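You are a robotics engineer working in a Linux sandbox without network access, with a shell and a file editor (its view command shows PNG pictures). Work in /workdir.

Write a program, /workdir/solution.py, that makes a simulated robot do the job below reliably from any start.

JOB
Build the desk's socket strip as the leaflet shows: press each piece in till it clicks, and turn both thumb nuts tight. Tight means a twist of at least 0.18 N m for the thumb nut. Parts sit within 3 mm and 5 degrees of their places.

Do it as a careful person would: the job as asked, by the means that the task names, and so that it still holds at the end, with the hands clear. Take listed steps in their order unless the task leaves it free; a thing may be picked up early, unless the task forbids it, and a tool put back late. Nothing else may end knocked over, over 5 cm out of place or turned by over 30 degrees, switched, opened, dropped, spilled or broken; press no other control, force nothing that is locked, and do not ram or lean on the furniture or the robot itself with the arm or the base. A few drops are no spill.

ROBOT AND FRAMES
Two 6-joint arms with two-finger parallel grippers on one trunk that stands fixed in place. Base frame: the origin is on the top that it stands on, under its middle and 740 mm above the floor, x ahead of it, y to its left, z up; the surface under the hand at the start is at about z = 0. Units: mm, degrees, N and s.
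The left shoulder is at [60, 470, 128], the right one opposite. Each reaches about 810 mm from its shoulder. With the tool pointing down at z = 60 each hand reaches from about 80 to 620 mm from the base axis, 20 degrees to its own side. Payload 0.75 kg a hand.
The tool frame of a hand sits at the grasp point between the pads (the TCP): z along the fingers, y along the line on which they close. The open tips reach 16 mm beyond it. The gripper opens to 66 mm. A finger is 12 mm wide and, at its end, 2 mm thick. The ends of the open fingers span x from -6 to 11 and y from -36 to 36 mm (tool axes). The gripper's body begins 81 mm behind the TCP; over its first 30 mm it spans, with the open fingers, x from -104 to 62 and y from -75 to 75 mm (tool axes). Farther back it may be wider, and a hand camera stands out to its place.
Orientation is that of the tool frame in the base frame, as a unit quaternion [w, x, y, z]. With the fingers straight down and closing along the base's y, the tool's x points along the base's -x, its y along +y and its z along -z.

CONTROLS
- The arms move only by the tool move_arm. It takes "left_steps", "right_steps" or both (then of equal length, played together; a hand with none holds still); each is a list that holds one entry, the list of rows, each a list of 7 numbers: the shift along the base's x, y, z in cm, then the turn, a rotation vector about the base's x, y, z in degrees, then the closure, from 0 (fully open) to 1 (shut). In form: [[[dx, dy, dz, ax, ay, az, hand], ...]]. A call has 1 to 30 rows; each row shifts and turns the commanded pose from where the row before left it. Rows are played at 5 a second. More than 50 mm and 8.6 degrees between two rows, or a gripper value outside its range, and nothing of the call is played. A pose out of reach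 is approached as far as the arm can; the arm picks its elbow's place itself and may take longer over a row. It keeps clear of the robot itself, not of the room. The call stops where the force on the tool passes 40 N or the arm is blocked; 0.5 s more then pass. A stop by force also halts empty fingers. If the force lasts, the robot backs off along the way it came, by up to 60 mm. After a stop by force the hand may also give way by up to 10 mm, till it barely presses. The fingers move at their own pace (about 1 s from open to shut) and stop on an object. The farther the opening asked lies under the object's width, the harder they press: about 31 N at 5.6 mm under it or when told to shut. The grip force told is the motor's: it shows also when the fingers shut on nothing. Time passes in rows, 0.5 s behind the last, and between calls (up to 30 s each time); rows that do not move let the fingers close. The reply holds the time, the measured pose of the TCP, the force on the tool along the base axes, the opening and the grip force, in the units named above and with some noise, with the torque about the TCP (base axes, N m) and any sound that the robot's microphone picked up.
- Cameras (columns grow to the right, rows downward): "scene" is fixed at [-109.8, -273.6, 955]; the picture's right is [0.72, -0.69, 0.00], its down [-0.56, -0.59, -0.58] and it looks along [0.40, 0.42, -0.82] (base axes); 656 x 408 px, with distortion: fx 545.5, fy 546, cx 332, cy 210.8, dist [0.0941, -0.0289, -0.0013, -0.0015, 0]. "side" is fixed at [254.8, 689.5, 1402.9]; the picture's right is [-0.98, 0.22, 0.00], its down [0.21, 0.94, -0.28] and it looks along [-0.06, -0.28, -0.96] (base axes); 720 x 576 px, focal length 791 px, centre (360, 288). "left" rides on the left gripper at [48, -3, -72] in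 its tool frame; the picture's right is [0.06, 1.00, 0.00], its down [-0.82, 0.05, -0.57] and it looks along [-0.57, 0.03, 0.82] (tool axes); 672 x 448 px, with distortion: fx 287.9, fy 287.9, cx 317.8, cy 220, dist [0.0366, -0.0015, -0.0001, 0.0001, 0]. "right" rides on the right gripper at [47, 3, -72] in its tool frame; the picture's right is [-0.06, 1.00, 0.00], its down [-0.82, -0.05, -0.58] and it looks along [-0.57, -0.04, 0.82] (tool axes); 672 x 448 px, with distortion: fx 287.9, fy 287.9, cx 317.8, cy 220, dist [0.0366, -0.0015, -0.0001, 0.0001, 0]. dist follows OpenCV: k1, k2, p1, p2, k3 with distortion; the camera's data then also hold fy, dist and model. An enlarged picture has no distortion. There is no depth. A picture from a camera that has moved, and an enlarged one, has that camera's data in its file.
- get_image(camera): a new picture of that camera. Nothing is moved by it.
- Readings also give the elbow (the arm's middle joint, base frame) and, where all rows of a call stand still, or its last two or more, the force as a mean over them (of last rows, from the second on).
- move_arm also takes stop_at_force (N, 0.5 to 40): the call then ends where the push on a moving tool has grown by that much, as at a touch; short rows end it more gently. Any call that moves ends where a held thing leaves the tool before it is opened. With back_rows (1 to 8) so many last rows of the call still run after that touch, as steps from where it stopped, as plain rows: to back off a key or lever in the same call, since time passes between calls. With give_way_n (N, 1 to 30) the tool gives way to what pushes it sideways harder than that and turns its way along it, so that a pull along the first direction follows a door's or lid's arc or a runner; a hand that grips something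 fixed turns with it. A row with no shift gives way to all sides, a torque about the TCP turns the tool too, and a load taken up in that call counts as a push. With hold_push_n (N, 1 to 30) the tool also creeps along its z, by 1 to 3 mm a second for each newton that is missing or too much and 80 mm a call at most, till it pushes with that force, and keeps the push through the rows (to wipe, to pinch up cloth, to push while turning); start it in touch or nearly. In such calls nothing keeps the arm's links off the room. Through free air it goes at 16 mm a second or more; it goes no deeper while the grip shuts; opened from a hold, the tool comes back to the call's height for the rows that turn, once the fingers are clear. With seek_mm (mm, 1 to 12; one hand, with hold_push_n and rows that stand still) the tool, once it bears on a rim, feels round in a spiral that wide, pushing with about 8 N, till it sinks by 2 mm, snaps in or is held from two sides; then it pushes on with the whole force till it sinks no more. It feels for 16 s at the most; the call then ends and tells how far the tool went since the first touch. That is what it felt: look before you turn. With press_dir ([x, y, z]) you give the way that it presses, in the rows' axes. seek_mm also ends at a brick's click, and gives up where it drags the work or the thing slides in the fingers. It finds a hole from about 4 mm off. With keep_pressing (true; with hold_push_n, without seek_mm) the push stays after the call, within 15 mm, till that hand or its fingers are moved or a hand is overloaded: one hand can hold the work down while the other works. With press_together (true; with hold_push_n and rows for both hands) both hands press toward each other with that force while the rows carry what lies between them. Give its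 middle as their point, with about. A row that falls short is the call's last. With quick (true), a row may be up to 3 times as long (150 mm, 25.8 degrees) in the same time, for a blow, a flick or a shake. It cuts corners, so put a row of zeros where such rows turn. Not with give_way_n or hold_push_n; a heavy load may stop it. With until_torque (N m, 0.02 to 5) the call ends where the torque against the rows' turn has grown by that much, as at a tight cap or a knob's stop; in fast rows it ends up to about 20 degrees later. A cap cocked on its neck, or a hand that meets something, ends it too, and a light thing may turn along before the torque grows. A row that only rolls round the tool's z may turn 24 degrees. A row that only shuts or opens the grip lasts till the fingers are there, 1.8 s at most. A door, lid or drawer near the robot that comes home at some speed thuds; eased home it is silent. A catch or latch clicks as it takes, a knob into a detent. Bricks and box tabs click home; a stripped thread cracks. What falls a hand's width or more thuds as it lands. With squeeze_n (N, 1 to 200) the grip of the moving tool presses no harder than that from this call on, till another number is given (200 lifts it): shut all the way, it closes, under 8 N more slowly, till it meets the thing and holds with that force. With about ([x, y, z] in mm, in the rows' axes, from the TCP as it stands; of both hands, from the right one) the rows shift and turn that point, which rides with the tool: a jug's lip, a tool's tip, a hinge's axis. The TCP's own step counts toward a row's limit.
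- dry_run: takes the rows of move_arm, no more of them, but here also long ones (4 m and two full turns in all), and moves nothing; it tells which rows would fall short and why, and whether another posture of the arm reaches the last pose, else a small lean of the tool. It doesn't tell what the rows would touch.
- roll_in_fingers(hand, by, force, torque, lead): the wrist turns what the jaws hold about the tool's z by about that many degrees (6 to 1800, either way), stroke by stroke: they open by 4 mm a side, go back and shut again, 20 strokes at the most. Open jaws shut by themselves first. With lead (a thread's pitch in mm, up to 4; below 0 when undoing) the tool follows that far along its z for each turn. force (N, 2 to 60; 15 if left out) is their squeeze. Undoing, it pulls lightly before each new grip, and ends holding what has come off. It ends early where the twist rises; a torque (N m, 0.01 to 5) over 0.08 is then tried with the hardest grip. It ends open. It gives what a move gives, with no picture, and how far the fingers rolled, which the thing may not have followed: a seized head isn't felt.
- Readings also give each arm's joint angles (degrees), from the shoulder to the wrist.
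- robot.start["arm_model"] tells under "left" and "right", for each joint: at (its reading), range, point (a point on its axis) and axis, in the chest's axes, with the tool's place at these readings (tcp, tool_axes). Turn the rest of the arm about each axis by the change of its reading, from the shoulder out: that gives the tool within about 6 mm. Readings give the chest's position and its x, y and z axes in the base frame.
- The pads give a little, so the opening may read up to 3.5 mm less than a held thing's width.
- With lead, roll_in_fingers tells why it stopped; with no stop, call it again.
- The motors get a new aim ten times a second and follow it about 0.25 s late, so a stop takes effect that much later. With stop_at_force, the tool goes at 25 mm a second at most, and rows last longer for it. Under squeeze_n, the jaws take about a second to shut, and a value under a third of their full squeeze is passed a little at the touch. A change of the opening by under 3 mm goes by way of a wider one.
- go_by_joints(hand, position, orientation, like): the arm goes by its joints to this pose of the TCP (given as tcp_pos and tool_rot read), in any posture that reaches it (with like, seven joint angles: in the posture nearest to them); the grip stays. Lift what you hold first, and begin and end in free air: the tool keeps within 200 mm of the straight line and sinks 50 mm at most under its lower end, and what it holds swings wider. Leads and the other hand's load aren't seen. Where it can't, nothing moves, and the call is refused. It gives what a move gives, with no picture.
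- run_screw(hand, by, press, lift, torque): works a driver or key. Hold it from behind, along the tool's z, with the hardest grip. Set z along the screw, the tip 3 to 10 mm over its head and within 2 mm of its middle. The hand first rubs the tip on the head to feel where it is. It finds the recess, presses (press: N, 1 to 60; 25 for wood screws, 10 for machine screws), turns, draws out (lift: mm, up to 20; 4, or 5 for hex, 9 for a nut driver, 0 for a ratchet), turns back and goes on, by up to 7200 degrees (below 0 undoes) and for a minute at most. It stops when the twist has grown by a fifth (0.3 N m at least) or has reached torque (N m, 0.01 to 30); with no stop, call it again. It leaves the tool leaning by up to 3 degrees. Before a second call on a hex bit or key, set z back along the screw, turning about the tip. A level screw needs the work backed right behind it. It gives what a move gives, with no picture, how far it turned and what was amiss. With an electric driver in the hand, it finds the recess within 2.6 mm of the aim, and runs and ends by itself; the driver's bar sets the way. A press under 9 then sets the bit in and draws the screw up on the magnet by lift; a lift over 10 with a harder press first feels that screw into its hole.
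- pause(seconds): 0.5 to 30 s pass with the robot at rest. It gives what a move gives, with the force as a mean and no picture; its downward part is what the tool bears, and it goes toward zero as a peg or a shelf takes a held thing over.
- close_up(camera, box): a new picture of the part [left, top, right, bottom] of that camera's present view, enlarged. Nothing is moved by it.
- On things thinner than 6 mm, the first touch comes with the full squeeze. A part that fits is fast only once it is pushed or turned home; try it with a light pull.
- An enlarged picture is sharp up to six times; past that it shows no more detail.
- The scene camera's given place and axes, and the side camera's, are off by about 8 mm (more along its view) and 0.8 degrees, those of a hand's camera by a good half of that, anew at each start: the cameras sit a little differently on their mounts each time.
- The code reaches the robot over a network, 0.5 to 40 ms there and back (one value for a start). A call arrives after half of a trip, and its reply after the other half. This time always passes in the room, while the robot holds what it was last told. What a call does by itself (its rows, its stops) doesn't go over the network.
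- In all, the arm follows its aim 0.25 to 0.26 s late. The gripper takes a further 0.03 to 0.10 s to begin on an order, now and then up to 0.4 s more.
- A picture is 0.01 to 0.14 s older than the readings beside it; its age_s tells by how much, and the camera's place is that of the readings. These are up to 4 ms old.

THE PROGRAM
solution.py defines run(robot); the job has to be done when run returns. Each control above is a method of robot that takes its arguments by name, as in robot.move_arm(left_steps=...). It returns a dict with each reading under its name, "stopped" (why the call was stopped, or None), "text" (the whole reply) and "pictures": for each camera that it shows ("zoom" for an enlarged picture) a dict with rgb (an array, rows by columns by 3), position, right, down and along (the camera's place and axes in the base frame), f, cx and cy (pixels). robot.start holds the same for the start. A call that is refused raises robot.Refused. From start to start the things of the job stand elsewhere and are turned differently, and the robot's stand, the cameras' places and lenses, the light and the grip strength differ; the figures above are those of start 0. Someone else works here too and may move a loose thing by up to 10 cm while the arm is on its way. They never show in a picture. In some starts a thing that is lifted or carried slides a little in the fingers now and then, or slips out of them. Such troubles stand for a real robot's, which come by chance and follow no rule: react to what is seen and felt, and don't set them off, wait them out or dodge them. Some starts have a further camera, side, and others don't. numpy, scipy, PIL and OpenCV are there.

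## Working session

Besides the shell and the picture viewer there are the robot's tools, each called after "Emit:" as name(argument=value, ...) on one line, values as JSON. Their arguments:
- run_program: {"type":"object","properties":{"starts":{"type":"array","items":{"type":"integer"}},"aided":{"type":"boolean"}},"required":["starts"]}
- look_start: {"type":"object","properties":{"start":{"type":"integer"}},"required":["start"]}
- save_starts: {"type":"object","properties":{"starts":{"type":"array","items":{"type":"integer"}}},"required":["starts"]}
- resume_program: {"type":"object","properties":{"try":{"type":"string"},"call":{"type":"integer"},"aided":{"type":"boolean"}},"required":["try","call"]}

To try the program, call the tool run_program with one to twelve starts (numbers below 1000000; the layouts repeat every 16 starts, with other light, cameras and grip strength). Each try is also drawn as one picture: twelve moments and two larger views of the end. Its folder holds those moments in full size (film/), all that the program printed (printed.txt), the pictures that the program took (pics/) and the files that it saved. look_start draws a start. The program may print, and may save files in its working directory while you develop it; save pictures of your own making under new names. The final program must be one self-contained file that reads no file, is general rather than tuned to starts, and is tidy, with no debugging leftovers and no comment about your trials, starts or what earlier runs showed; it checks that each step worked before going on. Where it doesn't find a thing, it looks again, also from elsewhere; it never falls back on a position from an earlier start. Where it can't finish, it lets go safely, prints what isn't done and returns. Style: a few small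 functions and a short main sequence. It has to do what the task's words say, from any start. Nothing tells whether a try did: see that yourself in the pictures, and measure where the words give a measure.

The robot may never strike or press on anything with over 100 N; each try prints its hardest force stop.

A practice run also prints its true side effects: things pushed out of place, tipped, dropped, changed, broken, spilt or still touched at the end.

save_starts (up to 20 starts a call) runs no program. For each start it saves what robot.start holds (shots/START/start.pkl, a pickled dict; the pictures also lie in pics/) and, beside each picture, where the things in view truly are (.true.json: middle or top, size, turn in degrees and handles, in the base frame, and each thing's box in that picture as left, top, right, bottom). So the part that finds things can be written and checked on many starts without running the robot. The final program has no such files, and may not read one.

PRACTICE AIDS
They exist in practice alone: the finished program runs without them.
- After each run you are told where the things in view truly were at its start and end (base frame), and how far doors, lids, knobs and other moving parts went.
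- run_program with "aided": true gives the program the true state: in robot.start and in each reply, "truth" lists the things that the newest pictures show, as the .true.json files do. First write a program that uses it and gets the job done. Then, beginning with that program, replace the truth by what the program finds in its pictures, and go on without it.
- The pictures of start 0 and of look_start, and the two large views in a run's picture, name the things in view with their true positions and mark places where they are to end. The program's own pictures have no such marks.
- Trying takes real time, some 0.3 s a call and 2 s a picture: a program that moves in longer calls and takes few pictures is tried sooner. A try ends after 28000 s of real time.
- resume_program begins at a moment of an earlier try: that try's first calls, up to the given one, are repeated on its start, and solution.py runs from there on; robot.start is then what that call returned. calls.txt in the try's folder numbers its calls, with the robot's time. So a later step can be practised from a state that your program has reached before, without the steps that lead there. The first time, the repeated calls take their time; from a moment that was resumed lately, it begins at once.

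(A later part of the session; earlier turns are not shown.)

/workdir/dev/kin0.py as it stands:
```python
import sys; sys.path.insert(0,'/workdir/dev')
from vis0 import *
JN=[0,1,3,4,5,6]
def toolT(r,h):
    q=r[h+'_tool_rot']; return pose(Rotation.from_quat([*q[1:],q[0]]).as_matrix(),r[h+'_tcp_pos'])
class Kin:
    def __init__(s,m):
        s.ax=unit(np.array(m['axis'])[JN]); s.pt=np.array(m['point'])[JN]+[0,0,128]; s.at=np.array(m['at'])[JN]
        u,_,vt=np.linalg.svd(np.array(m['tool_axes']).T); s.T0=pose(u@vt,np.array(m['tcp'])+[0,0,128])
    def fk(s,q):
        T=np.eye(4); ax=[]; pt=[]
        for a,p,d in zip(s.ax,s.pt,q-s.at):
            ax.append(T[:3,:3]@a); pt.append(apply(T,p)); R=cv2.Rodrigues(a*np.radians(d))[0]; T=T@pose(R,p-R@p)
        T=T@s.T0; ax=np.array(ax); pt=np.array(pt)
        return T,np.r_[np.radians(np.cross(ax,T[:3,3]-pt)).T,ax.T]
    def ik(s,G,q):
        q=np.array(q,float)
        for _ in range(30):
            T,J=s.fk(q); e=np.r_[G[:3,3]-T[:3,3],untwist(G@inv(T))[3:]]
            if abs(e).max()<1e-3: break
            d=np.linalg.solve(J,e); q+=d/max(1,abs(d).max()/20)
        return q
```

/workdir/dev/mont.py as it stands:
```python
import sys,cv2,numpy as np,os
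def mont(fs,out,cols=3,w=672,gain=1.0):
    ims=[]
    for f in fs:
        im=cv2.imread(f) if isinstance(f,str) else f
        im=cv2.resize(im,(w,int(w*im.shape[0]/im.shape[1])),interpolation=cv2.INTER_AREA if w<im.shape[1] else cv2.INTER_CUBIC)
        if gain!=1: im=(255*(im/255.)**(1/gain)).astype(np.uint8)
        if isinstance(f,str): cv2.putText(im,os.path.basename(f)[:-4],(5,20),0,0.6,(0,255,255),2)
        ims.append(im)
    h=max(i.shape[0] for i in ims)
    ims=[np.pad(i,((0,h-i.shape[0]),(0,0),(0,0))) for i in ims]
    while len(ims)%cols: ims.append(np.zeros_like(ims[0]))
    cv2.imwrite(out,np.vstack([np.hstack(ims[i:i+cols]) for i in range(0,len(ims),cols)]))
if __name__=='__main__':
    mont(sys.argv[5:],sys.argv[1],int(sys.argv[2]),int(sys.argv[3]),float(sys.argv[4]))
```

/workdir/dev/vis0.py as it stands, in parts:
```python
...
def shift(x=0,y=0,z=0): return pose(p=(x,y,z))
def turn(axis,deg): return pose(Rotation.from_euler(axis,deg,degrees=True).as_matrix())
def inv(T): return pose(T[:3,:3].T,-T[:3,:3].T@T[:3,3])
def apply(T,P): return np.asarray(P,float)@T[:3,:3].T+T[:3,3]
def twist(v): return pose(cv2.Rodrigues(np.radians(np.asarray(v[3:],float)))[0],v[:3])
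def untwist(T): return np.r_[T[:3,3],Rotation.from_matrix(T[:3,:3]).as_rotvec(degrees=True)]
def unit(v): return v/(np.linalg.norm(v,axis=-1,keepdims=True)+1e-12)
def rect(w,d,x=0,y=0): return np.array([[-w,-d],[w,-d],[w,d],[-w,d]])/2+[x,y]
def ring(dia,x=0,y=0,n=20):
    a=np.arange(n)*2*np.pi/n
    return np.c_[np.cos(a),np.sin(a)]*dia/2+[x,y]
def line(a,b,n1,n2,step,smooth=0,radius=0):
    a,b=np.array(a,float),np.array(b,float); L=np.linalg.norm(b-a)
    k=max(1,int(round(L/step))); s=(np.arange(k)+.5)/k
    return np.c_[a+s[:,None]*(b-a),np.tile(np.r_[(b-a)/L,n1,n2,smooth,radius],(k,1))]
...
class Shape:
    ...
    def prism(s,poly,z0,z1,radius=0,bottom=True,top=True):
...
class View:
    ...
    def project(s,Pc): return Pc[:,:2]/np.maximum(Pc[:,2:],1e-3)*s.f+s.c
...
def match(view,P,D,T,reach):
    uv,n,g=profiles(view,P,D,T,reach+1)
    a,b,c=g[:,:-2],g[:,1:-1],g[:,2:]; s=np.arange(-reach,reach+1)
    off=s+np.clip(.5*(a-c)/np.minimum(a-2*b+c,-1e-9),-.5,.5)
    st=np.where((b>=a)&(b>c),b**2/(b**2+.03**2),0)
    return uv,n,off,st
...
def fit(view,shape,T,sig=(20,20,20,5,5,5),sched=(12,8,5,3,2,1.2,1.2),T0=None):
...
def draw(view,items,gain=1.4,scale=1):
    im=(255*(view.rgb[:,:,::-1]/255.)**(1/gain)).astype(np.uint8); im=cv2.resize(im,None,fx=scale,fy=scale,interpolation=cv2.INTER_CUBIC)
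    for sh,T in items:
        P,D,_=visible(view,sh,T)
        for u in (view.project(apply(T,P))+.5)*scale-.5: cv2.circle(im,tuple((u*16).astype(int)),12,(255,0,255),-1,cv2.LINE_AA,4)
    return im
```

Emit:
run_program(starts=[4,22])

```text
start 4: the program ran to its end; ended at 95 s after 124 calls; force stops 0; side effects: none; picture: runs/007_start4/film.png
truly, at the start (base frame, mm): socket trough middle [230.0, 170.0, 26.0], turned -90.0 degrees; face frame middle [355.0, 170.0, 8.0], turned -90.0 degrees; black switch module middle [276.0, 452.0, 19.0], turned -57.0 degrees; grey fuse module middle [440.0, 427.0, 17.0], turned 73.0 degrees; white socket module middle [418.0, 507.0, 17.0], turned 155.0 degrees; red socket module middle [434.0, 179.0, 17.0], turned 45.0 degrees; green charging module middle [153.0, 345.0, 17.0], turned -112.0 degrees; blue network module middle [355.0, 428.0, 17.0], turned -121.0 degrees; thumb nut middle [294.0, 60.0, 8.0], turned 11.0 degrees; yellow network insert middle [233.0, -46.0, 15.0], turned -35.0 degrees; thumb nut middle [362.0, -146.0, 8.0], turned 41.0 degrees; yellow network insert middle [147.0, 155.0, 15.0], turned -121.0 degrees; white charger middle [437.0, 3.0, 12.0], turned -34.0 degrees; black charger middle [93.0, -50.0, 12.0], turned -12.0 degrees; orange fuse carrier middle [476.0, -164.0, 15.0], turned 43.0 degrees; blue label bottle middle [370.0, -378.0, 67.0], turned -90.0 degrees
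truly, at the end (base frame, mm): socket trough middle [230.0, 170.0, 26.0], turned -90.0 degrees; face frame middle [355.0, 170.0, 8.0], turned -90.0 degrees; black switch module middle [276.0, 452.0, 19.0], turned -57.0 degrees; grey fuse module middle [440.0, 427.0, 17.0], turned 73.0 degrees; white socket module middle [418.0, 507.0, 17.0], turned 155.0 degrees; red socket module middle [434.0, 179.0, 17.0], turned 45.0 degrees; green charging module middle [153.0, 345.0, 17.0], turned -112.0 degrees; blue network module middle [355.0, 428.0, 17.0], turned -121.0 degrees; thumb nut middle [294.0, 60.0, 8.0], turned 11.0 degrees; yellow network insert middle [233.0, -46.0, 15.0], turned -35.0 degrees; thumb nut middle [362.0, -146.0, 8.0], turned 41.0 degrees; yellow network insert middle [147.0, 155.0, 15.0], turned -121.0 degrees; white charger middle [437.0, 3.0, 12.0], turned -34.0 degrees; black charger middle [93.0, -50.0, 12.0], turned -12.0 degrees; orange fuse carrier middle [476.0, -164.0, 15.0], turned 43.0 degrees; blue label bottle middle [370.0, -378.0, 67.0], turned -90.0 degrees

start 22: the program ran to its end; ended at 94 s after 124 calls; force stops 1, the hardest at 40 N; side effects: none; picture: runs/007_start22/film.png
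truly, at the start (base frame, mm): socket trough middle [305.0, 130.0, 26.0], turned -92.0 degrees; face frame middle [426.0, 106.0, 8.0], turned 84.0 degrees; black switch module middle [293.0, 388.0, 19.0], turned -113.0 degrees; grey fuse module middle [539.0, 416.0, 17.0], turned -159.0 degrees; white socket module middle [407.0, 388.0, 17.0], turned 110.0 degrees; red socket module middle [213.0, 98.0, 17.0], turned 53.0 degrees; green charging module middle [139.0, 301.0, 17.0], turned -103.0 degrees; blue network module middle [163.0, 180.0, 17.0], turned 116.0 degrees; thumb nut middle [360.0, -196.0, 8.0], turned -132.0 degrees; yellow network insert middle [476.0, -222.0, 15.0], turned 22.0 degrees; thumb nut middle [431.0, -198.0, 8.0], turned -169.0 degrees; yellow network insert middle [485.0, -293.0, 15.0], turned 100.0 degrees; white charger middle [58.0, -84.0, 12.0], turned -177.0 degrees; black charger middle [249.0, -195.0, 12.0], turned 157.0 degrees; orange fuse carrier middle [189.0, -124.0, 15.0], turned 175.0 degrees; red spray head middle [251.0, -340.0, 37.0], turned -90.0 degrees
truly, at the end (base frame, mm): socket trough middle [305.0, 130.0, 26.0], turned -92.0 degrees; face frame middle [426.0, 106.0, 8.0], turned 84.0 degrees; black switch module middle [293.0, 388.0, 19.0], turned -113.0 degrees; grey fuse module middle [539.0, 416.0, 17.0], turned -159.0 degrees; white socket module middle [407.0, 388.0, 17.0], turned 110.0 degrees; red socket module middle [213.0, 98.0, 17.0], turned 53.0 degrees; green charging module middle [139.0, 301.0, 17.0], turned -103.0 degrees; blue network module middle [163.0, 180.0, 17.0], turned 116.0 degrees; thumb nut middle [360.0, -196.0, 8.0], turned -132.0 degrees; yellow network insert middle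 [476.0, -222.0, 15.0], turned 22.0 degrees; thumb nut middle [431.0, -198.0, 8.0], turned -169.0 degrees; yellow network insert middle [485.0, -293.0, 15.0], turned 100.0 degrees; white charger middle [58.0, -84.0, 12.0], turned -177.0 degrees; black charger middle [249.0, -195.0, 12.0], turned 157.0 degrees; orange fuse carrier middle [189.0, -124.0, 15.0], turned 175.0 degrees; leaflet middle [630.0, 103.0, 133.0], turned -91.0 degrees
```

```bash
cd /workdir; cat > dev/plot.py <<'EOF'
import numpy as np,cv2
def plot(series,w=330,h=240,title=''):
    im=np.full((h,w,3),255,np.uint8); X=np.concatenate([s[0] for s in series]); Y=np.concatenate([s[1] for s in series])
    x0,x1,y0,y1=X.min(),X.max()+1e-9,Y.min(),Y.max()+1e-9
    f=lambda x,y:(int(10+(x-x0)/(x1-x0)*(w-20)),int(h-10-(y-y0)/(y1-y0)*(h-35)))
    if y0<0<y1: cv2.line(im,f(x0,0),f(x1,0),(200,200,200))
    for (x,y),c in zip(series,[(255,0,0),(0,0,255),(0,150,0),(0,0,0)]):
        p=[f(a,b) for a,b in zip(x,y)]; cv2.polylines(im,[np.array(p)],False,c,1,cv2.LINE_AA)
        for a in p: cv2.circle(im,a,1,c,-1)
    cv2.putText(im,f'{title} y {y0:.2f}..{y1:.2f}',(3,14),0,.45,(0,0,0)); return im
EOF
python3 - <<'EOF'
import sys,pickle; sys.path.insert(0,'dev')
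from plot import *
rows=[]
for st in (4,22):
    L=pickle.load(open(f'runs/007_start{st}/log.pkl','rb'))
    for part in (L[:62],L[62:]):
        c=np.array([l[1] for l in part]); a=np.array([l[2] for l in part]); t=np.arange(len(c))
        rows.append(np.hstack([plot([(t,c[:,j]-c[0,j]),(t,a[:,j]-c[0,j]),(t,c[:,j]-a[:,j])],title=f'J{j}') for j in range(6)]))
        print(np.round((c-a)[8:13].mean(0),2),np.round((c-a)[28:37].mean(0),2))
cv2.imwrite('v/a.png',np.vstack(rows))
EOF
```

```text
[ 0.6   0.59  0.2  -0.53 -0.39  0.81] [ 0.44 -1.15 -0.43 -1.23 -0.82  0.97]
[ 0.44  0.33 -0.62 -0.56  0.23  0.5 ] [ 0.09 -2.38 -0.25 -0.94 -0.59  0.1 ]
[ 0.52  0.67  0.23 -0.55 -0.19  0.81] [ 0.45 -0.93 -0.5  -1.2  -0.63  0.91]
[ 3.970e+00  1.185e+01 -2.028e+01 -1.000e-02  6.320e+00  3.940e+00] [  3.95   9.46 -20.93  -0.45   5.     3.81]
```

View /workdir/v/a.png

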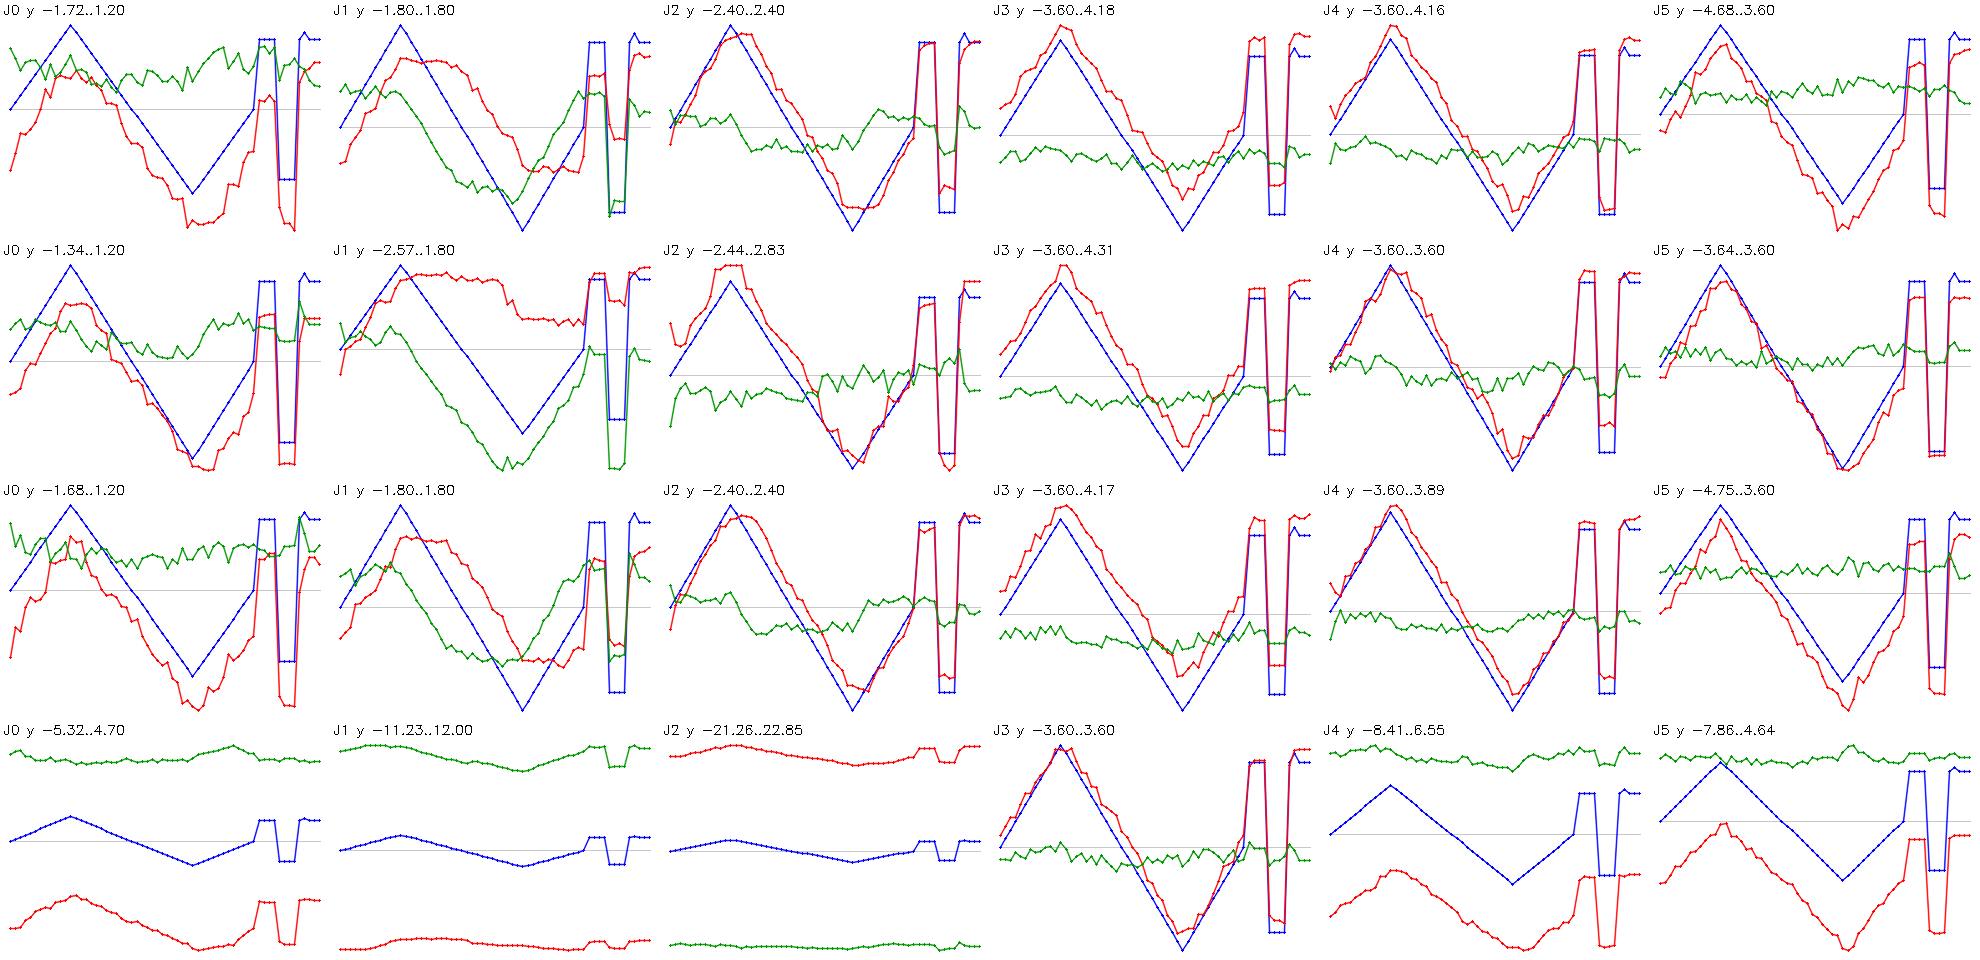

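```bash
cd /workdir; python3 - <<'EOF'
import sys,pickle; sys.path.insert(0,'dev')
import numpy as np
np.set_printoptions(suppress=True,linewidth=200,precision=2)
L=pickle.load(open(f'runs/007_start4/log.pkl','rb'))
for l in L[0:22]+L[49:62]: print(l[0],l[1],l[2],np.array(l[3]['left_joint angles'])[[0,1,3,4,5,6]],l[3]['left_tcp_pos'],l[3]['left_contact_force'])
L=pickle.load(open(f'runs/007_start22/log.pkl','rb'))
print(L[62][3]['stopped'], L[62][3]['left_tcp_pos'], L[62][3]['right_tcp_pos'],L[61][3]['right_tcp_pos']); print(L[62][3]['text'][:300]); print([k for k in L[62][3]])
EOF
```

```text
far [ 49.21  -7.11 123.5   -0.03  63.65 -40.82] [ 48.34  -7.75 123.11   0.99  64.74 -41.48] [ 48.3  -7.8 123.1   1.   64.7 -41.6] [250.1, 251.7, 105.1] [0.6, 0.2, 1.8]
stair [ 49.31  -6.96 123.7    0.27  63.95 -40.52] [ 48.58  -7.71 123.64   1.12  64.27 -41.55] [ 48.6  -7.6 123.6   1.   64.3 -41.5] [247.9, 251.7, 102.4] [1.1, 0.0, 0.5]
stair [ 49.41  -6.81 123.9    0.57  64.25 -40.22] [ 48.86  -7.4  123.61   1.19  64.78 -41.06] [ 48.8  -7.4 123.6   1.2  64.8 -41. ] [245.5, 252.0, 101.0] [-0.4, 0.6, 0.4]
stair [ 49.51  -6.66 124.1    0.87  64.55 -39.92] [ 48.85  -7.29 123.81   1.5   65.14 -40.71] [ 48.9  -7.3 123.8   1.4  65.2 -40.7] [243.2, 253.2, 99.6] [-0.9, 0.4, 0.7]
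stair [ 49.61  -6.51 124.3    1.17  64.85 -39.62] [ 48.91  -7.17 124.04   2.17  65.32 -40.95] [ 49.   -7.1 124.    2.1  65.4 -40.8] [240.0, 253.1, 98.0] [-0.2, 0.3, 1.4]
stair [ 49.71  -6.36 124.5    1.47  65.15 -39.32] [ 49.01  -6.87 124.24   2.38  65.6  -40.54] [ 49.1  -6.8 124.2   2.4  65.6 -40.5] [237.6, 254.1, 95.7] [-0.9, 0.1, 1.5]
stair [ 49.81  -6.21 124.7    1.77  65.45 -39.02] [ 49.21  -6.82 124.68   2.46  65.69 -40.05] [ 49.2  -6.8 124.6   2.5  65.7 -39.9] [234.8, 255.5, 93.6] [0.1, -0.1, 1.0]
stair [ 49.91  -6.06 124.9    2.07  65.75 -38.72] [ 49.49  -6.78 124.82   2.53  65.82 -39.16] [ 49.4  -6.8 124.8   2.6  65.9 -39.3] [232.7, 255.5, 92.8] [0.3, 0.0, 1.7]
stair [ 50.01  -5.91 125.1    2.37  66.05 -38.42] [ 49.37  -6.5  124.88   3.    66.37 -39.23] [ 49.4  -6.5 124.9   2.9  66.3 -39.1] [230.4, 256.7, 91.4] [-0.1, 0.2, 0.7]
stair [ 50.11  -5.76 125.3    2.67  66.35 -38.12] [ 49.64  -6.29 125.09   3.09  66.62 -39.01] [ 49.6  -6.3 125.1   3.1  66.6 -39. ] [227.7, 257.4, 89.6] [0.7, -0.5, 1.5]
stair [ 50.21  -5.61 125.5    2.97  66.65 -37.82] [ 49.68  -6.23 125.42   3.46  67.   -38.56] [ 49.6  -6.2 125.4   3.6  67.  -38.7] [224.5, 259.0, 88.1] [-0.5, 0.8, 1.3]
stair [ 50.31  -5.46 125.7    3.27  66.95 -37.52] [ 49.66  -6.09 125.54   3.8   67.4  -38.32] [ 49.6  -6.  125.5   3.8  67.4 -38.4] [222.3, 260.0, 87.2] [0.1, -0.4, 1.1]
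stair [ 50.41  -5.31 125.9    3.57  67.25 -37.22] [ 49.65  -5.89 125.59   4.14  67.81 -38.07] [ 49.7  -6.  125.6   4.1  67.8 -38. ] [220.3, 260.7, 86.3] [-0.3, 0.6, 0.6]
stair [ 50.31  -5.46 125.7    3.27  66.95 -37.52] [ 49.76  -5.89 125.63   4.03  67.77 -38.  ] [ 49.8  -6.  125.7   4.   67.7 -38. ] [220.1, 260.7, 86.1] [0.7, -0.2, 1.3]
stair [ 50.21  -5.61 125.5    2.97  66.65 -37.82] [ 49.64  -5.92 125.7    3.95  67.41 -38.58] [ 49.6  -6.  125.7   4.   67.5 -38.7] [221.3, 260.6, 85.8] [-0.7, -0.3, 0.5]
stair [ 50.11  -5.76 125.3    2.67  66.35 -38.12] [ 49.58  -5.96 125.67   3.4   67.29 -38.72] [ 49.6  -6.  125.7   3.4  67.3 -38.8] [223.2, 261.5, 85.9] [-1.1, 1.2, 0.7]
stair [ 50.01  -5.91 125.1    2.37  66.05 -38.42] [ 49.66  -5.98 125.67   3.07  66.65 -39.  ] [ 49.6  -6.  125.6   3.1  66.7 -39.1] [225.2, 260.3, 85.7] [-0.5, 1.8, -0.5]
stair [ 49.91  -6.06 124.9    2.07  65.75 -38.72] [ 49.54  -5.96 125.4    2.86  66.46 -39.51] [ 49.5  -6.  125.4   2.9  66.5 -39.4] [227.6, 259.4, 86.6] [-0.9, 1.3, -1.0]
stair [ 49.81  -6.21 124.7    1.77  65.45 -39.02] [ 49.48  -5.94 125.22   2.69  66.19 -39.5 ] [ 49.5  -6.  125.2   2.7  66.2 -39.4] [229.6, 258.4, 87.2] [-1.6, 0.3, -0.5]
stair [ 49.71  -6.36 124.5    1.47  65.15 -39.32] [ 49.29  -5.93 124.93   2.48  66.03 -40.  ] [ 49.3  -6.  125.    2.5  66.  -39.9] [232.3, 257.7, 88.3] [-0.2, 0.5, -0.5]
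stair [ 49.61  -6.51 124.3    1.17  64.85 -39.62] [ 49.29  -5.94 124.77   2.05  65.77 -40.13] [ 49.3  -6.  124.8   2.1  65.7 -40.1] [234.5, 257.2, 88.9] [-0.2, 0.4, -1.4]
stair [ 49.51  -6.66 124.1    0.87  64.55 -39.92] [ 49.26  -5.96 124.38   1.6   65.64 -40.28] [ 49.2  -6.  124.4   1.7  65.6 -40.3] [237.5, 256.1, 90.6] [0.2, 0.2, -1.2]
jump [ 50.21  -5.61 125.5    2.97  66.65 -37.82] [ 49.32  -6.21 125.29   3.51  66.78 -38.94] [ 49.3  -6.2 125.3   3.5  66.7 -38.9] [226.7, 258.8, 88.5] [-0.6, 0.0, 1.5]
jump [ 50.21  -5.61 125.5    2.97  66.65 -37.82] [ 49.31  -6.2  125.43   3.66  66.84 -38.87] [ 49.3  -6.2 125.4   3.6  66.9 -38.9] [225.7, 259.3, 87.9] [0.1, -0.5, 0.5]
jump [ 50.21  -5.61 125.5    2.97  66.65 -37.82] [ 49.41  -6.22 125.47   3.55  66.82 -38.72] [ 49.3  -6.2 125.4   3.6  66.9 -38.9] [225.5, 259.4, 87.8] [-0.1, 0.2, 0.6]
jump [ 50.21  -5.61 125.5    2.97  66.65 -37.82] [ 49.32  -6.15 125.45   3.68  66.88 -38.86] [ 49.4  -6.2 125.4   3.6  66.9 -38.9] [225.4, 259.5, 87.6] [0.0, 0.6, 1.8]
jump [ 48.21  -8.61 121.5   -3.03  60.65 -43.82] [ 47.8   -7.05 121.96  -1.96  61.28 -44.52] [ 47.8  -7.1 122.   -2.   61.1 -44.4] [271.2, 246.0, 107.5] [-0.2, -0.9, -1.7]
jump [ 48.21  -8.61 121.5   -3.03  60.65 -43.82] [ 47.58  -7.32 122.13  -1.96  60.79 -44.82] [ 47.6  -7.3 122.   -1.9  60.9 -44.9] [272.6, 246.2, 108.2] [0.6, -1.2, -1.4]
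jump [ 48.21  -8.61 121.5   -3.03  60.65 -43.82] [ 47.58  -7.31 122.08  -1.96  60.83 -44.82] [ 47.6  -7.3 122.   -1.9  60.9 -44.9] [272.7, 246.1, 108.4] [0.1, -1.5, -1.1]
jump [ 48.21  -8.61 121.5   -3.03  60.65 -43.82] [ 47.48  -7.32 122.05  -1.82  60.87 -44.98] [ 47.6  -7.3 122.   -1.9  60.9 -44.9] [272.8, 246.1, 108.6] [0.4, -1.5, -1.1]
jump [ 50.21  -5.61 125.5    2.97  66.65 -37.82] [ 49.59  -6.11 125.01   3.39  66.84 -38.78] [ 49.5  -6.1 125.    3.5  66.9 -38.9] [226.9, 257.2, 89.2] [0.1, 0.6, 1.5]
jump [ 50.31  -5.46 125.7    3.27  66.95 -37.52] [ 49.74  -5.85 125.32   3.79  67.26 -38.41] [ 49.7  -5.9 125.3   3.8  67.2 -38.4] [223.1, 258.6, 86.9] [0.0, 0.6, 1.5]
jump [ 50.21  -5.61 125.5    2.97  66.65 -37.82] [ 49.79  -5.8  125.44   3.82  67.31 -38.37] [ 49.8  -5.9 125.5   3.7  67.2 -38.3] [222.2, 259.1, 86.2] [0.0, 0.3, 1.2]
jump [ 50.21  -5.61 125.5    2.97  66.65 -37.82] [ 49.87  -5.88 125.52   3.7   67.21 -38.24] [ 49.8  -5.8 125.5   3.7  67.2 -38.3] [222.2, 259.2, 86.2] [-0.4, -0.2, -0.5]
jump [ 50.21  -5.61 125.5    2.97  66.65 -37.82] [ 49.88  -5.87 125.51   3.7   67.21 -38.23] [ 49.8  -5.8 125.5   3.7  67.2 -38.3] [222.2, 259.1, 86.2] [0.1, 0.4, -0.1]
stopped in row 7 (left hand): the force on the tool passed its limit at 40 N (the readings are from after the stop) (hand on the other arm); the commanded pose is now the measured one [321.5, 104.9, 92.3] [319.9, -49.5, 213.9] [289.1, -22.8, 214.8]
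t: 49.4
left_tcp_pos: [321.5, 104.9, 92.3]
left_tool_rot: [-0.028, 0.703, 0.71, 0.001]
left_contact_force: [2.9, 0.0, 1.0]
left_wrist_torque: [-0.34, 0.11, 0.03]
left_finger_gap: 65.8
left_finger_force: 0.2
left_joint angles: [54.2, 23.4, 0.0, 83.7, 0.4, 76.2, -35.4]
left_elbow: [161.2, 326.6, 380.7
['stopped', 'text', 't', 'left_tcp_pos', 'left_tool_rot', 'left_contact_force', 'left_wrist_torque', 'left_finger_gap', 'left_finger_force', 'left_joint angles', 'left_elbow', 'left hand out of reach, approached as far as the arm can', 'right_tcp_pos', 'right_tool_rot', 'right_contact_force', 'right_wrist_torque', 'right_finger_gap', 'right_finger_force', 'right_joint angles', 'right_elbow', "left joints allow a turn about the tool's z of", 'chest position', 'chest axes', 'stops so far', 'stopped in row 7 (left hand)', 'pictures']
```

```bash
cd /workdir; cat > dev/t5.py <<'EOF'
import sys; sys.path.insert(0,'/workdir/dev')
from kin0 import *; import pickle
from scipy.optimize import least_squares
np.set_printoptions(suppress=True,linewidth=200,precision=2)
L=pickle.load(open('/workdir/runs/006_start4/log.pkl','rb'))
# finger model, parameters p: tip half width, slopes of pad edges (+x,-x), tip thickness, outer edge slopes
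def finger_edges(p,gap):
    w,sp,sm,th,ox,oy,w2=p; E=[]
    for s in (-1,1):
        y=s*gap/2; n=[1,0,1]
        A=np.array([w,y,16]); B=np.array([-w,y,16]); C=np.array([w2,y+s*th,16])
        E+=[(A,B),(B,B+[-sm*55,0,-55]),(A,C),(C,C+[ox*35,s*oy*35,-35])]
    return E
def shape(p,gap):
    sh=Shape(); n=[1,0,-1]; sh.edges=np.vstack([line(a,b,n,n,1 if np.linalg.norm(a-b)<15 else 2.5) for a,b in finger_edges(p,gap)]); return sh
for h,c0 in (('left',[4.6,-2.4,4.2,0,-.47,-.35]),('right',[-.2,.4,-3,.36,0,0])):
    V=[(View(z),r[h+'_finger_gap'],inv(toolT(r,h))) for n,hh,r,z in L if hh==h and n[:3]!='ext']
    V=[(v,66 if g>65 else g,Ti@v.T) for v,g,Ti in V]; M=V[0][2]; print(M.round(3))
    p=np.array([6,.3,.3,2,.3,.25,6]); c=np.array(c0,float)
    for sg in (12,8,5,4,3,2,2,1.2,1.2,1.2):
        obs=[]
        for v,g,_ in V:
            sh=shape(p,g); T=inv(M@twist(c)); E=sh.edges; uv=v.project(apply(T,E[:,:3])); ok=(uv>5).all(1)&(uv<v.size-5).all(1)
            uv,n,off,st=match(v,E[:,:3],E[:,3:6],T,int(2.5*sg)+1); w=st*np.exp(-.5*(off/sg)**2); r=(w*off).sum(1)/(w.sum(1)+1e-9)
            fr=np.concatenate([np.c_[np.full(k,i),(np.arange(k)+.5)/k] for i,k in enumerate(len(line(a,b,[0]*3,[0]*3,1 if np.linalg.norm(a-b)<15 else 2.5)) for a,b in finger_edges(p,g))])
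            obs.append((v,g,uv+n*r[:,None],n,ok*w.sum(1).clip(0,1),fr))
        def f(x):
            o=[]
            for v,g,uv,n,w,fr in obs:
                E=np.array(finger_edges(x[:7],g)); i=fr[:,0].astype(int); P=E[i,0]+fr[:,1:]*(E[i,1]-E[i,0])
                o.append(((v.project(apply(inv(M@twist(x[7:])),P))-uv)*n).sum(1)*w/sg)
            return np.r_[np.concatenate(o),(x[10:]-c0[3:])/.05,(x[:7]-p)/1,(x[6]-x[0])/.2]
        s=least_squares(f,np.r_[p,c],loss='soft_l1'); p,c=s.x[:7],s.x[7:]
    print(h,p.round(3),c,np.median(abs(s.fun)), 'cam in tool',(M@twist(c))[:3,3], (M@twist(c0))[:3,3])
    if h=='left':
        from mont import mont
        mont([draw(v,[(shape(p,g),inv(M@twist(c)))],1.8) for v,g,_ in V[:3]],'/workdir/v/a.png',3,660)
EOF
python3 dev/t5.py
```

```text
[[  0.06  -0.82  -0.57  47.63]
 [  1.     0.05   0.04  -2.26]
 [ -0.    -0.57   0.82 -72.33]
 [  0.     0.     0.     1.  ]]
left [4.99 0.3  0.16 1.52 0.2  0.45 5.04] [ 3.24  1.45  6.25 -0.   -0.46 -0.29] 0.09666642791454377 cam in tool [ 43.07   1.27 -68.05] [ 47.47   2.36 -67.52]
[[ -0.06  -0.82  -0.57  47.8 ]
 [  1.    -0.05  -0.03   2.82]
 [ -0.    -0.57   0.82 -70.66]
 [  0.     0.     0.     1.  ]]
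right [5.29 0.3  0.03 1.3  0.2  0.43 5.33] [-0.85  4.33 -1.38  0.36 -0.01  0.02] 0.10562842577572326 cam in tool [ 45.1    1.8  -74.27] [ 49.2    2.7  -73.35]
```

View /workdir/v/a.png

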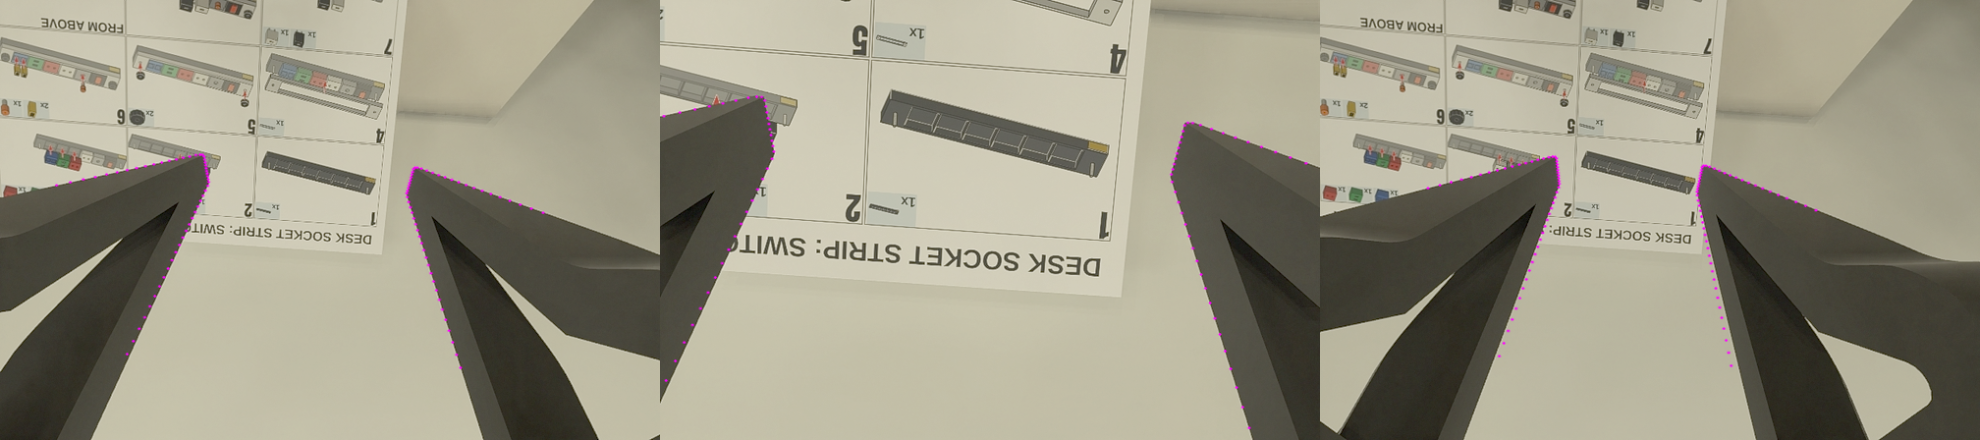

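```bash
cd /workdir; cat > dev/t5.py <<'EOF'
import sys; sys.path.insert(0,'/workdir/dev')
from kin0 import *; import pickle
from scipy.optimize import least_squares
from mont import mont
np.set_printoptions(suppress=True,linewidth=200,precision=2)
L=pickle.load(open('/workdir/runs/006_start4/log.pkl','rb'))
NS=[10,24,2,16]
def finger_edges(p,gap):
    xb,zb,sm,sy,th,ox,oy=p; E=[]
    for s in (-1,1):
        y=s*gap/2
        A=np.array([9.3,y,16]); B=np.array([xb,y,zb]); C=np.array([9.3,y+s*th,16])
        E+=[(A,B),(B,B+[-sm*55,s*sy*55,-55]),(A,C),(C,C+[ox*35,s*oy*35,-35])]
    return E
FR=np.concatenate([np.c_[np.full(k,i),(np.arange(k)+.5)/k] for i,k in enumerate(NS*2)])
def pts(p,g):
    E=np.array(finger_edges(p,g)); i=FR[:,0].astype(int); return E[i,0]+FR[:,1:]*(E[i,1]-E[i,0]),unit(E[i,1]-E[i,0])
def shape(p,gap):
    sh=Shape(); P,D=pts(p,gap); sh.edges=np.c_[P,D,np.tile([1,0,-1,1,0,-1,0,0],(len(P),1))]; return sh
for h,c0 in (('left',[4.6,-2.4,4.2,0,-.47,-.35]),('right',[-.2,.4,-3,.36,0,0])):
    V=[(View(z),r[h+'_finger_gap'],inv(toolT(r,h))) for n,hh,r,z in L if hh==h and n[:3]!='ext']
    V=[(v,66 if g>65 else g,Ti@v.T) for v,g,Ti in V]; M=V[0][2]
    p=np.array([-1,16,.3,.05,1.5,.3,.4]); c=np.array(c0,float)
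    for sg in (12,12,8,8,5,4,3,2,2,1.2,1.2,1.2):
        obs=[]
        for v,g,_ in V:
            P,D=pts(p,g); T=inv(M@twist(c)); uv=v.project(apply(T,P)); ok=(uv>5).all(1)&(uv<v.size-5).all(1)
            uv,n,off,st=match(v,P,D,T,int(2.5*sg)+1); w=st*np.exp(-.5*(off/sg)**2); r=(w*off).sum(1)/(w.sum(1)+1e-9)
            obs.append((v,g,uv+n*r[:,None],n,ok*w.sum(1).clip(0,1)))
        def f(x):
            o=[((v.project(apply(inv(M@twist(x[7:])),pts(x[:7],g)[0]))-uv)*n).sum(1)*w/sg for v,g,uv,n,w in obs]
            return np.r_[np.concatenate(o),(x[10:]-c0[3:])/.1,(x[:7]-p)/1,(x[1]-16)/.3]
        s=least_squares(f,np.r_[p,c],loss='soft_l1'); p,c=s.x[:7],s.x[7:]
    print(h,p.round(3).tolist(),c,np.median(abs(s.fun)), 'cam in tool',(M@twist(c))[:3,3], (M@twist(c0))[:3,3])
    if h=='left': ims=[draw(v,[(shape(p,g),inv(M@twist(c)))],1.8) for v,g,_ in V[:3]]
mont(ims,'/workdir/v/a.png',3,660)
sh=shape(p,66); O=[]
for st in [0,2,3,4,5,6,7,8,9,10,11,12,13,14]:
    S=pickle.load(open(f'/workdir/shots/{st}/start.pkl','rb'))
    for h in ('left','right'):
        v=View(S['pictures'][h]); T0=inv(v.T)@toolT(S,h)
        T,sc,H=max((fit(v,sh,T0@shift(*np.random.default_rng(k).normal(size=3)*4),sig=(8,8,8,.4,.4,.4),sched=(10,6,4,3,2,1.2,1.2),T0=T0) for k in range(12)),key=lambda f:f[1])
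        O.append(np.r_[sc,inv(T)[:3,3]-inv(T0)[:3,3],untwist(inv(T0)@T)[3:]])
        if st in (4,6,9): print(st,h,O[-1],untwist(T0@inv(T)), inv(T0)[:3,3])
O=np.array(O); print(O[:,0]); print(O[O[:,0]>.7].mean(0),O[O[:,0]>.7].std(0))
EOF
python3 dev/t5.py
```

```text
left [-0.789, 15.975, 0.477, 0.166, 1.576, 0.204, 0.443] [ 3.49 -2.05  3.81 -0.   -0.45 -0.27] 0.1076935601598725 cam in tool [ 47.34   1.26 -68.04] [ 47.47   2.36 -67.52]
right [-0.634, 16.077, 0.399, 0.115, 1.426, 0.195, 0.433] [-0.98  1.03 -3.68  0.36 -0.05 -0.01] 0.13085470436331928 cam in tool [ 49.12   1.91 -74.26] [ 49.2    2.7  -73.35]
4 left [ 0.98 -1.54  3.28  3.86 -0.15 -0.63  0.06] [ 3.19 -0.79  4.15  0.64 -0.05 -0.12] [ 47.93  -2.46 -72.03]
4 right [ 0.96  1.68 -0.5  -3.42 -0.18 -0.33 -0.2 ] [-0.6   0.61 -3.74  0.32 -0.27  0.05] [ 47.37   2.96 -70.53]
6 left [ 0.98  6.32 -2.93 -7.78  0.3  -0.44  0.52] [ -2.57  -0.86 -10.09   0.42   0.56  -0.24] [ 48.03  -2.82 -71.84]
6 right [ 0.97 -1.28 -2.04  0.8  -0.22 -0.53 -0.04] [-1.96  0.69  1.46  0.51 -0.23 -0.11] [ 47.82   3.09 -70.65]
9 left [ 0.98 -8.16  2.46  4.38 -0.22 -0.07 -0.01] [ 1.97  4.27  8.35  0.08 -0.18 -0.12] [ 48.28  -2.51 -72.23]
9 right [ 0.98 -5.93  2.75  2.18 -0.37 -0.45 -0.05] [ 3.1   3.45  5.1   0.43 -0.35 -0.18] [ 47.51   2.99 -70.05]
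[0.98 0.97 0.98 0.97 0.98 0.98 0.98 0.96 0.98 0.98 0.98 0.97 0.94 0.98 0.99 0.98 0.98 0.98 0.98 0.97 0.93 0.98 0.92 0.99 0.97 0.98 0.99 0.94]
[ 0.97  0.24  1.25  1.35 -0.08 -0.33 -0.06] [0.02 4.23 2.79 5.04 0.26 0.2  0.27]
```

View /workdir/v/a.png

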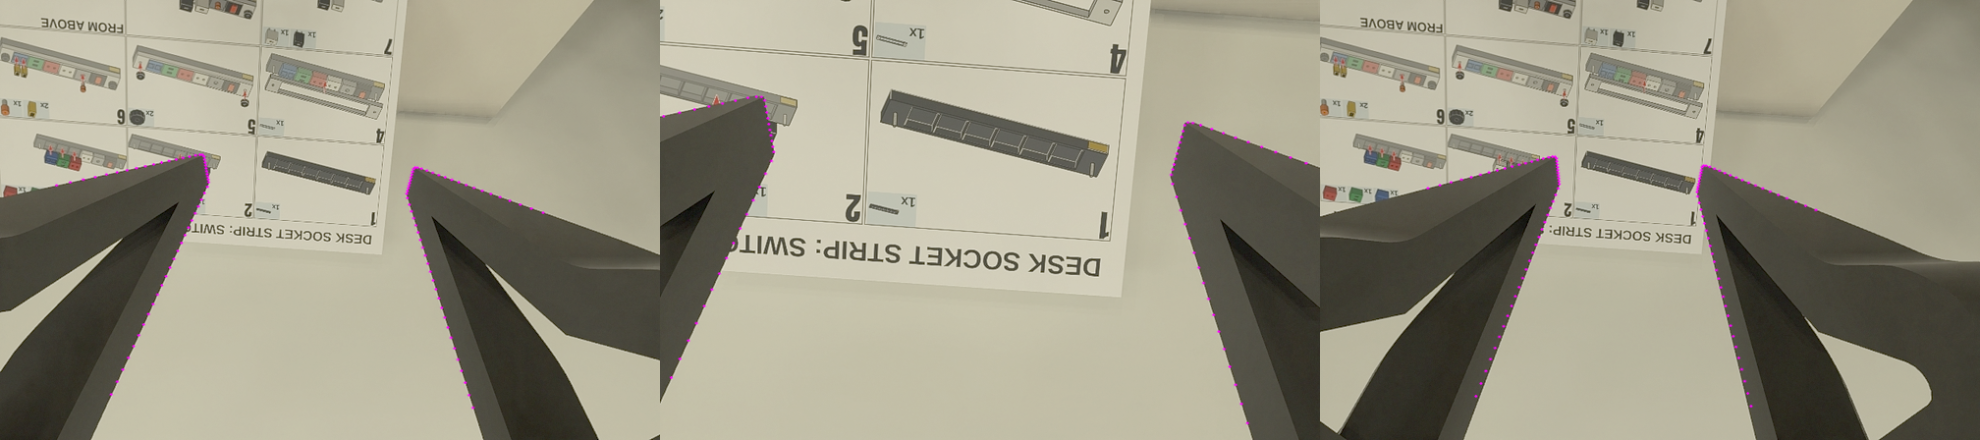

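```bash
cd /workdir; cat > dev/t6.py <<'EOF'
import sys; sys.path.insert(0,'/workdir/dev')
from kin0 import *; import pickle,json,glob
from mont import mont
np.set_printoptions(suppress=True,linewidth=200,precision=2)
def face(v,T,k=8,r=25):
    xs=np.arange(-r,r,1/k)+.5/k; X,Y=np.meshgrid(xs,xs)
    uv=v.project(apply(T,np.c_[X.ravel(),-Y.ravel(),X.ravel()*0])).reshape(*X.shape,2).astype(np.float32)
    im=cv2.remap(v.rgb,uv[...,0],uv[...,1],cv2.INTER_CUBIC); im=(255*(im[:,:,::-1]/255.)**(1/1.5)).astype(np.uint8)
    for x in range(-r,r+1,5):
        for y in range(-r,r+1,5): cv2.circle(im,(int((x+r)*k),int((y+r)*k)),2 if x==0 or y==0 else 1,(255,0,255),-1)
    return im
def truth(st):
    T={}
    for f in glob.glob(f'/workdir/shots/{st}/pics/*.true.json'):
        for t in json.load(open(f))['things']: T[(t['name'],tuple(t['centre']))]=t
    return list(T.values())
if __name__=='__main__':
  ims=[]
  for st,name in [(4,'black_switch_module'),(4,'grey_fuse_module'),(3,'white_socket_module'),(3,'red_socket_module'),(7,'green_charging_module'),(4,'blue_network_module'),(3,'yellow_network_insert'),(13,'thumb_nut'),(13,'orange_fuse_carrier'),(7,'white_charger'),(13,'black_charger')]:
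    L=dict(pickle.load(open(f'/workdir/runs/004_start{st}/log.pkl','rb'))); v=View(L[name]['pictures']['zoom'])
    c=[t for t in truth(st) if t['name']==name.replace('_',' ')]
    t=min(c,key=lambda t:np.linalg.norm(v.T[:3,3]-t['centre'])); Tw=shift(*t['centre'][:2])@turn('z',t['yaw'])
    if 'module' in name: sh=Shape(1.5).prism(rect(44,44),5,34,bottom=False).prism(rect(45,45),0,5,top=False); top=shift(0,0,34)
    elif 'insert' in name: sh=Shape(1).prism(rect(15,17),0,30); top=shift(0,0,30)
    elif 'nut' in name: sh=Shape(1).prism(ring(25.4),0,16); top=shift(0,0,16)
    elif 'fuse' in name: sh=Shape(1).prism(ring(15.6),14,30).prism(ring(10),0,14,top=False); top=shift(0,0,30)
    else:
        H=t['size'][2]; print(t); sh=Shape(1.5).prism(rect(32,19),21.5,H-2.5,radius=2.5)
        for x in (-9.5,9.5): sh.prism(ring(.2,x,n=4),2,19,radius=1.9)
        Tw=Tw@shift(0,0,12)@turn('x',90)@shift(0,0,-H/2); top=shift(0,0,H/2)@turn('x',-90)
    T0=inv(v.T)@Tw; rng=np.random.default_rng(0)
    T,sc,_=max((fit(v,sh,inv(v.T)@shift(*rng.normal(size=3)*7)@Tw@turn('x' if 'charger' in name else 'z',0)@(shift(0,0,H/2)@turn('y',90*(k%4))@shift(0,0,-H/2) if 'charger' in name else np.eye(4)),sig=(20,20,20,3,3,3),sched=(25,15,10,6,4,3,2,1.2,1.2)) for k in range(40)),key=lambda f:f[1])
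    print(name,round(sc,2),untwist(inv(T0)@T))
    ims.append(face(v,T@top,8,30) if 'charger' in name else face(v,T@top))
    if 'module' not in name or 'blue' in name:
        uv=v.project(apply(T,[[0,0,20]]))[0].astype(int); im=draw(v,[(sh,T)]); im=np.pad(im,((200,200),(200,200),(0,0))); r=150 if 'r' in name[-1] and 'carr' not in name or 'blue' in name else 100; ims.append(im[uv[1]+200-r:uv[1]+200+r,uv[0]+200-r:uv[0]+200+r])
  mont(ims,'/workdir/v/a.png',5,400)
EOF
python3 dev/t6.py
```

```text
black_switch_module 0.64 [-1.02 -0.87  3.92  1.85  0.19 -1.81]
grey_fuse_module 0.63 [-3.95  2.24  4.42 -0.55 -2.38 -1.37]
white_socket_module 0.44 [4.1  1.42 8.5  2.34 0.43 0.08]
red_socket_module 0.79 [-4.84  1.72  8.07 -0.65  1.15  1.83]
green_charging_module 0.53 [ 6.32  2.26 -4.57  3.65 -1.83  4.8 ]
blue_network_module 0.55 [ 2.13  0.91  2.8   0.44  3.22 -0.46]
yellow_network_insert 0.9 [ 1.78 11.37  0.41  1.29 -1.07  0.72]
thumb_nut 0 [ 1.28 -0.03  4.48  0.    0.    0.  ]
orange_fuse_carrier 0.47 [-16.65   3.82   3.    -2.11  -1.37  -0.99]
{'name': 'white charger', 'centre': [112.0, -85.0, 12.0], 'size': [37.0, 24.0, 56.0], 'yaw': -140.0, 'tilt': 90, 'foot_top_z': [0.0, 24.0]}
white_charger 0.69 [-40.78   4.71  28.01   0.1   92.98   1.11]
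{'name': 'black charger', 'centre': [308.0, -230.0, 12.0], 'size': [37.0, 24.0, 66.0], 'yaw': -119.0, 'tilt': 90, 'foot_top_z': [0.0, 24.0]}
black_charger 0.7 [-5.28  5.56  3.07  2.41  0.08  0.79]Traceback (most recent call last):
  File "/workdir/dev/t6.py", line 37, in <module>
    mont(ims,'/workdir/v/a.png',5,400)
    ~~~~^^^^^^^^^^^^^^^^^^^^^^^^^^^^^^
  File "/workdir/dev/mont.py", line 6, in mont
    im=cv2.resize(im,(w,int(w*im.shape[0]/im.shape[1])),interpolation=cv2.INTER_AREA if w<im.shape[1] else cv2.INTER_CUBIC)
cv2.error: OpenCV(4.12.0) /io/opencv/modules/imgproc/src/resize.cpp:4208: error: (-215:Assertion failed) !ssize.empty() in function 'resize'
```

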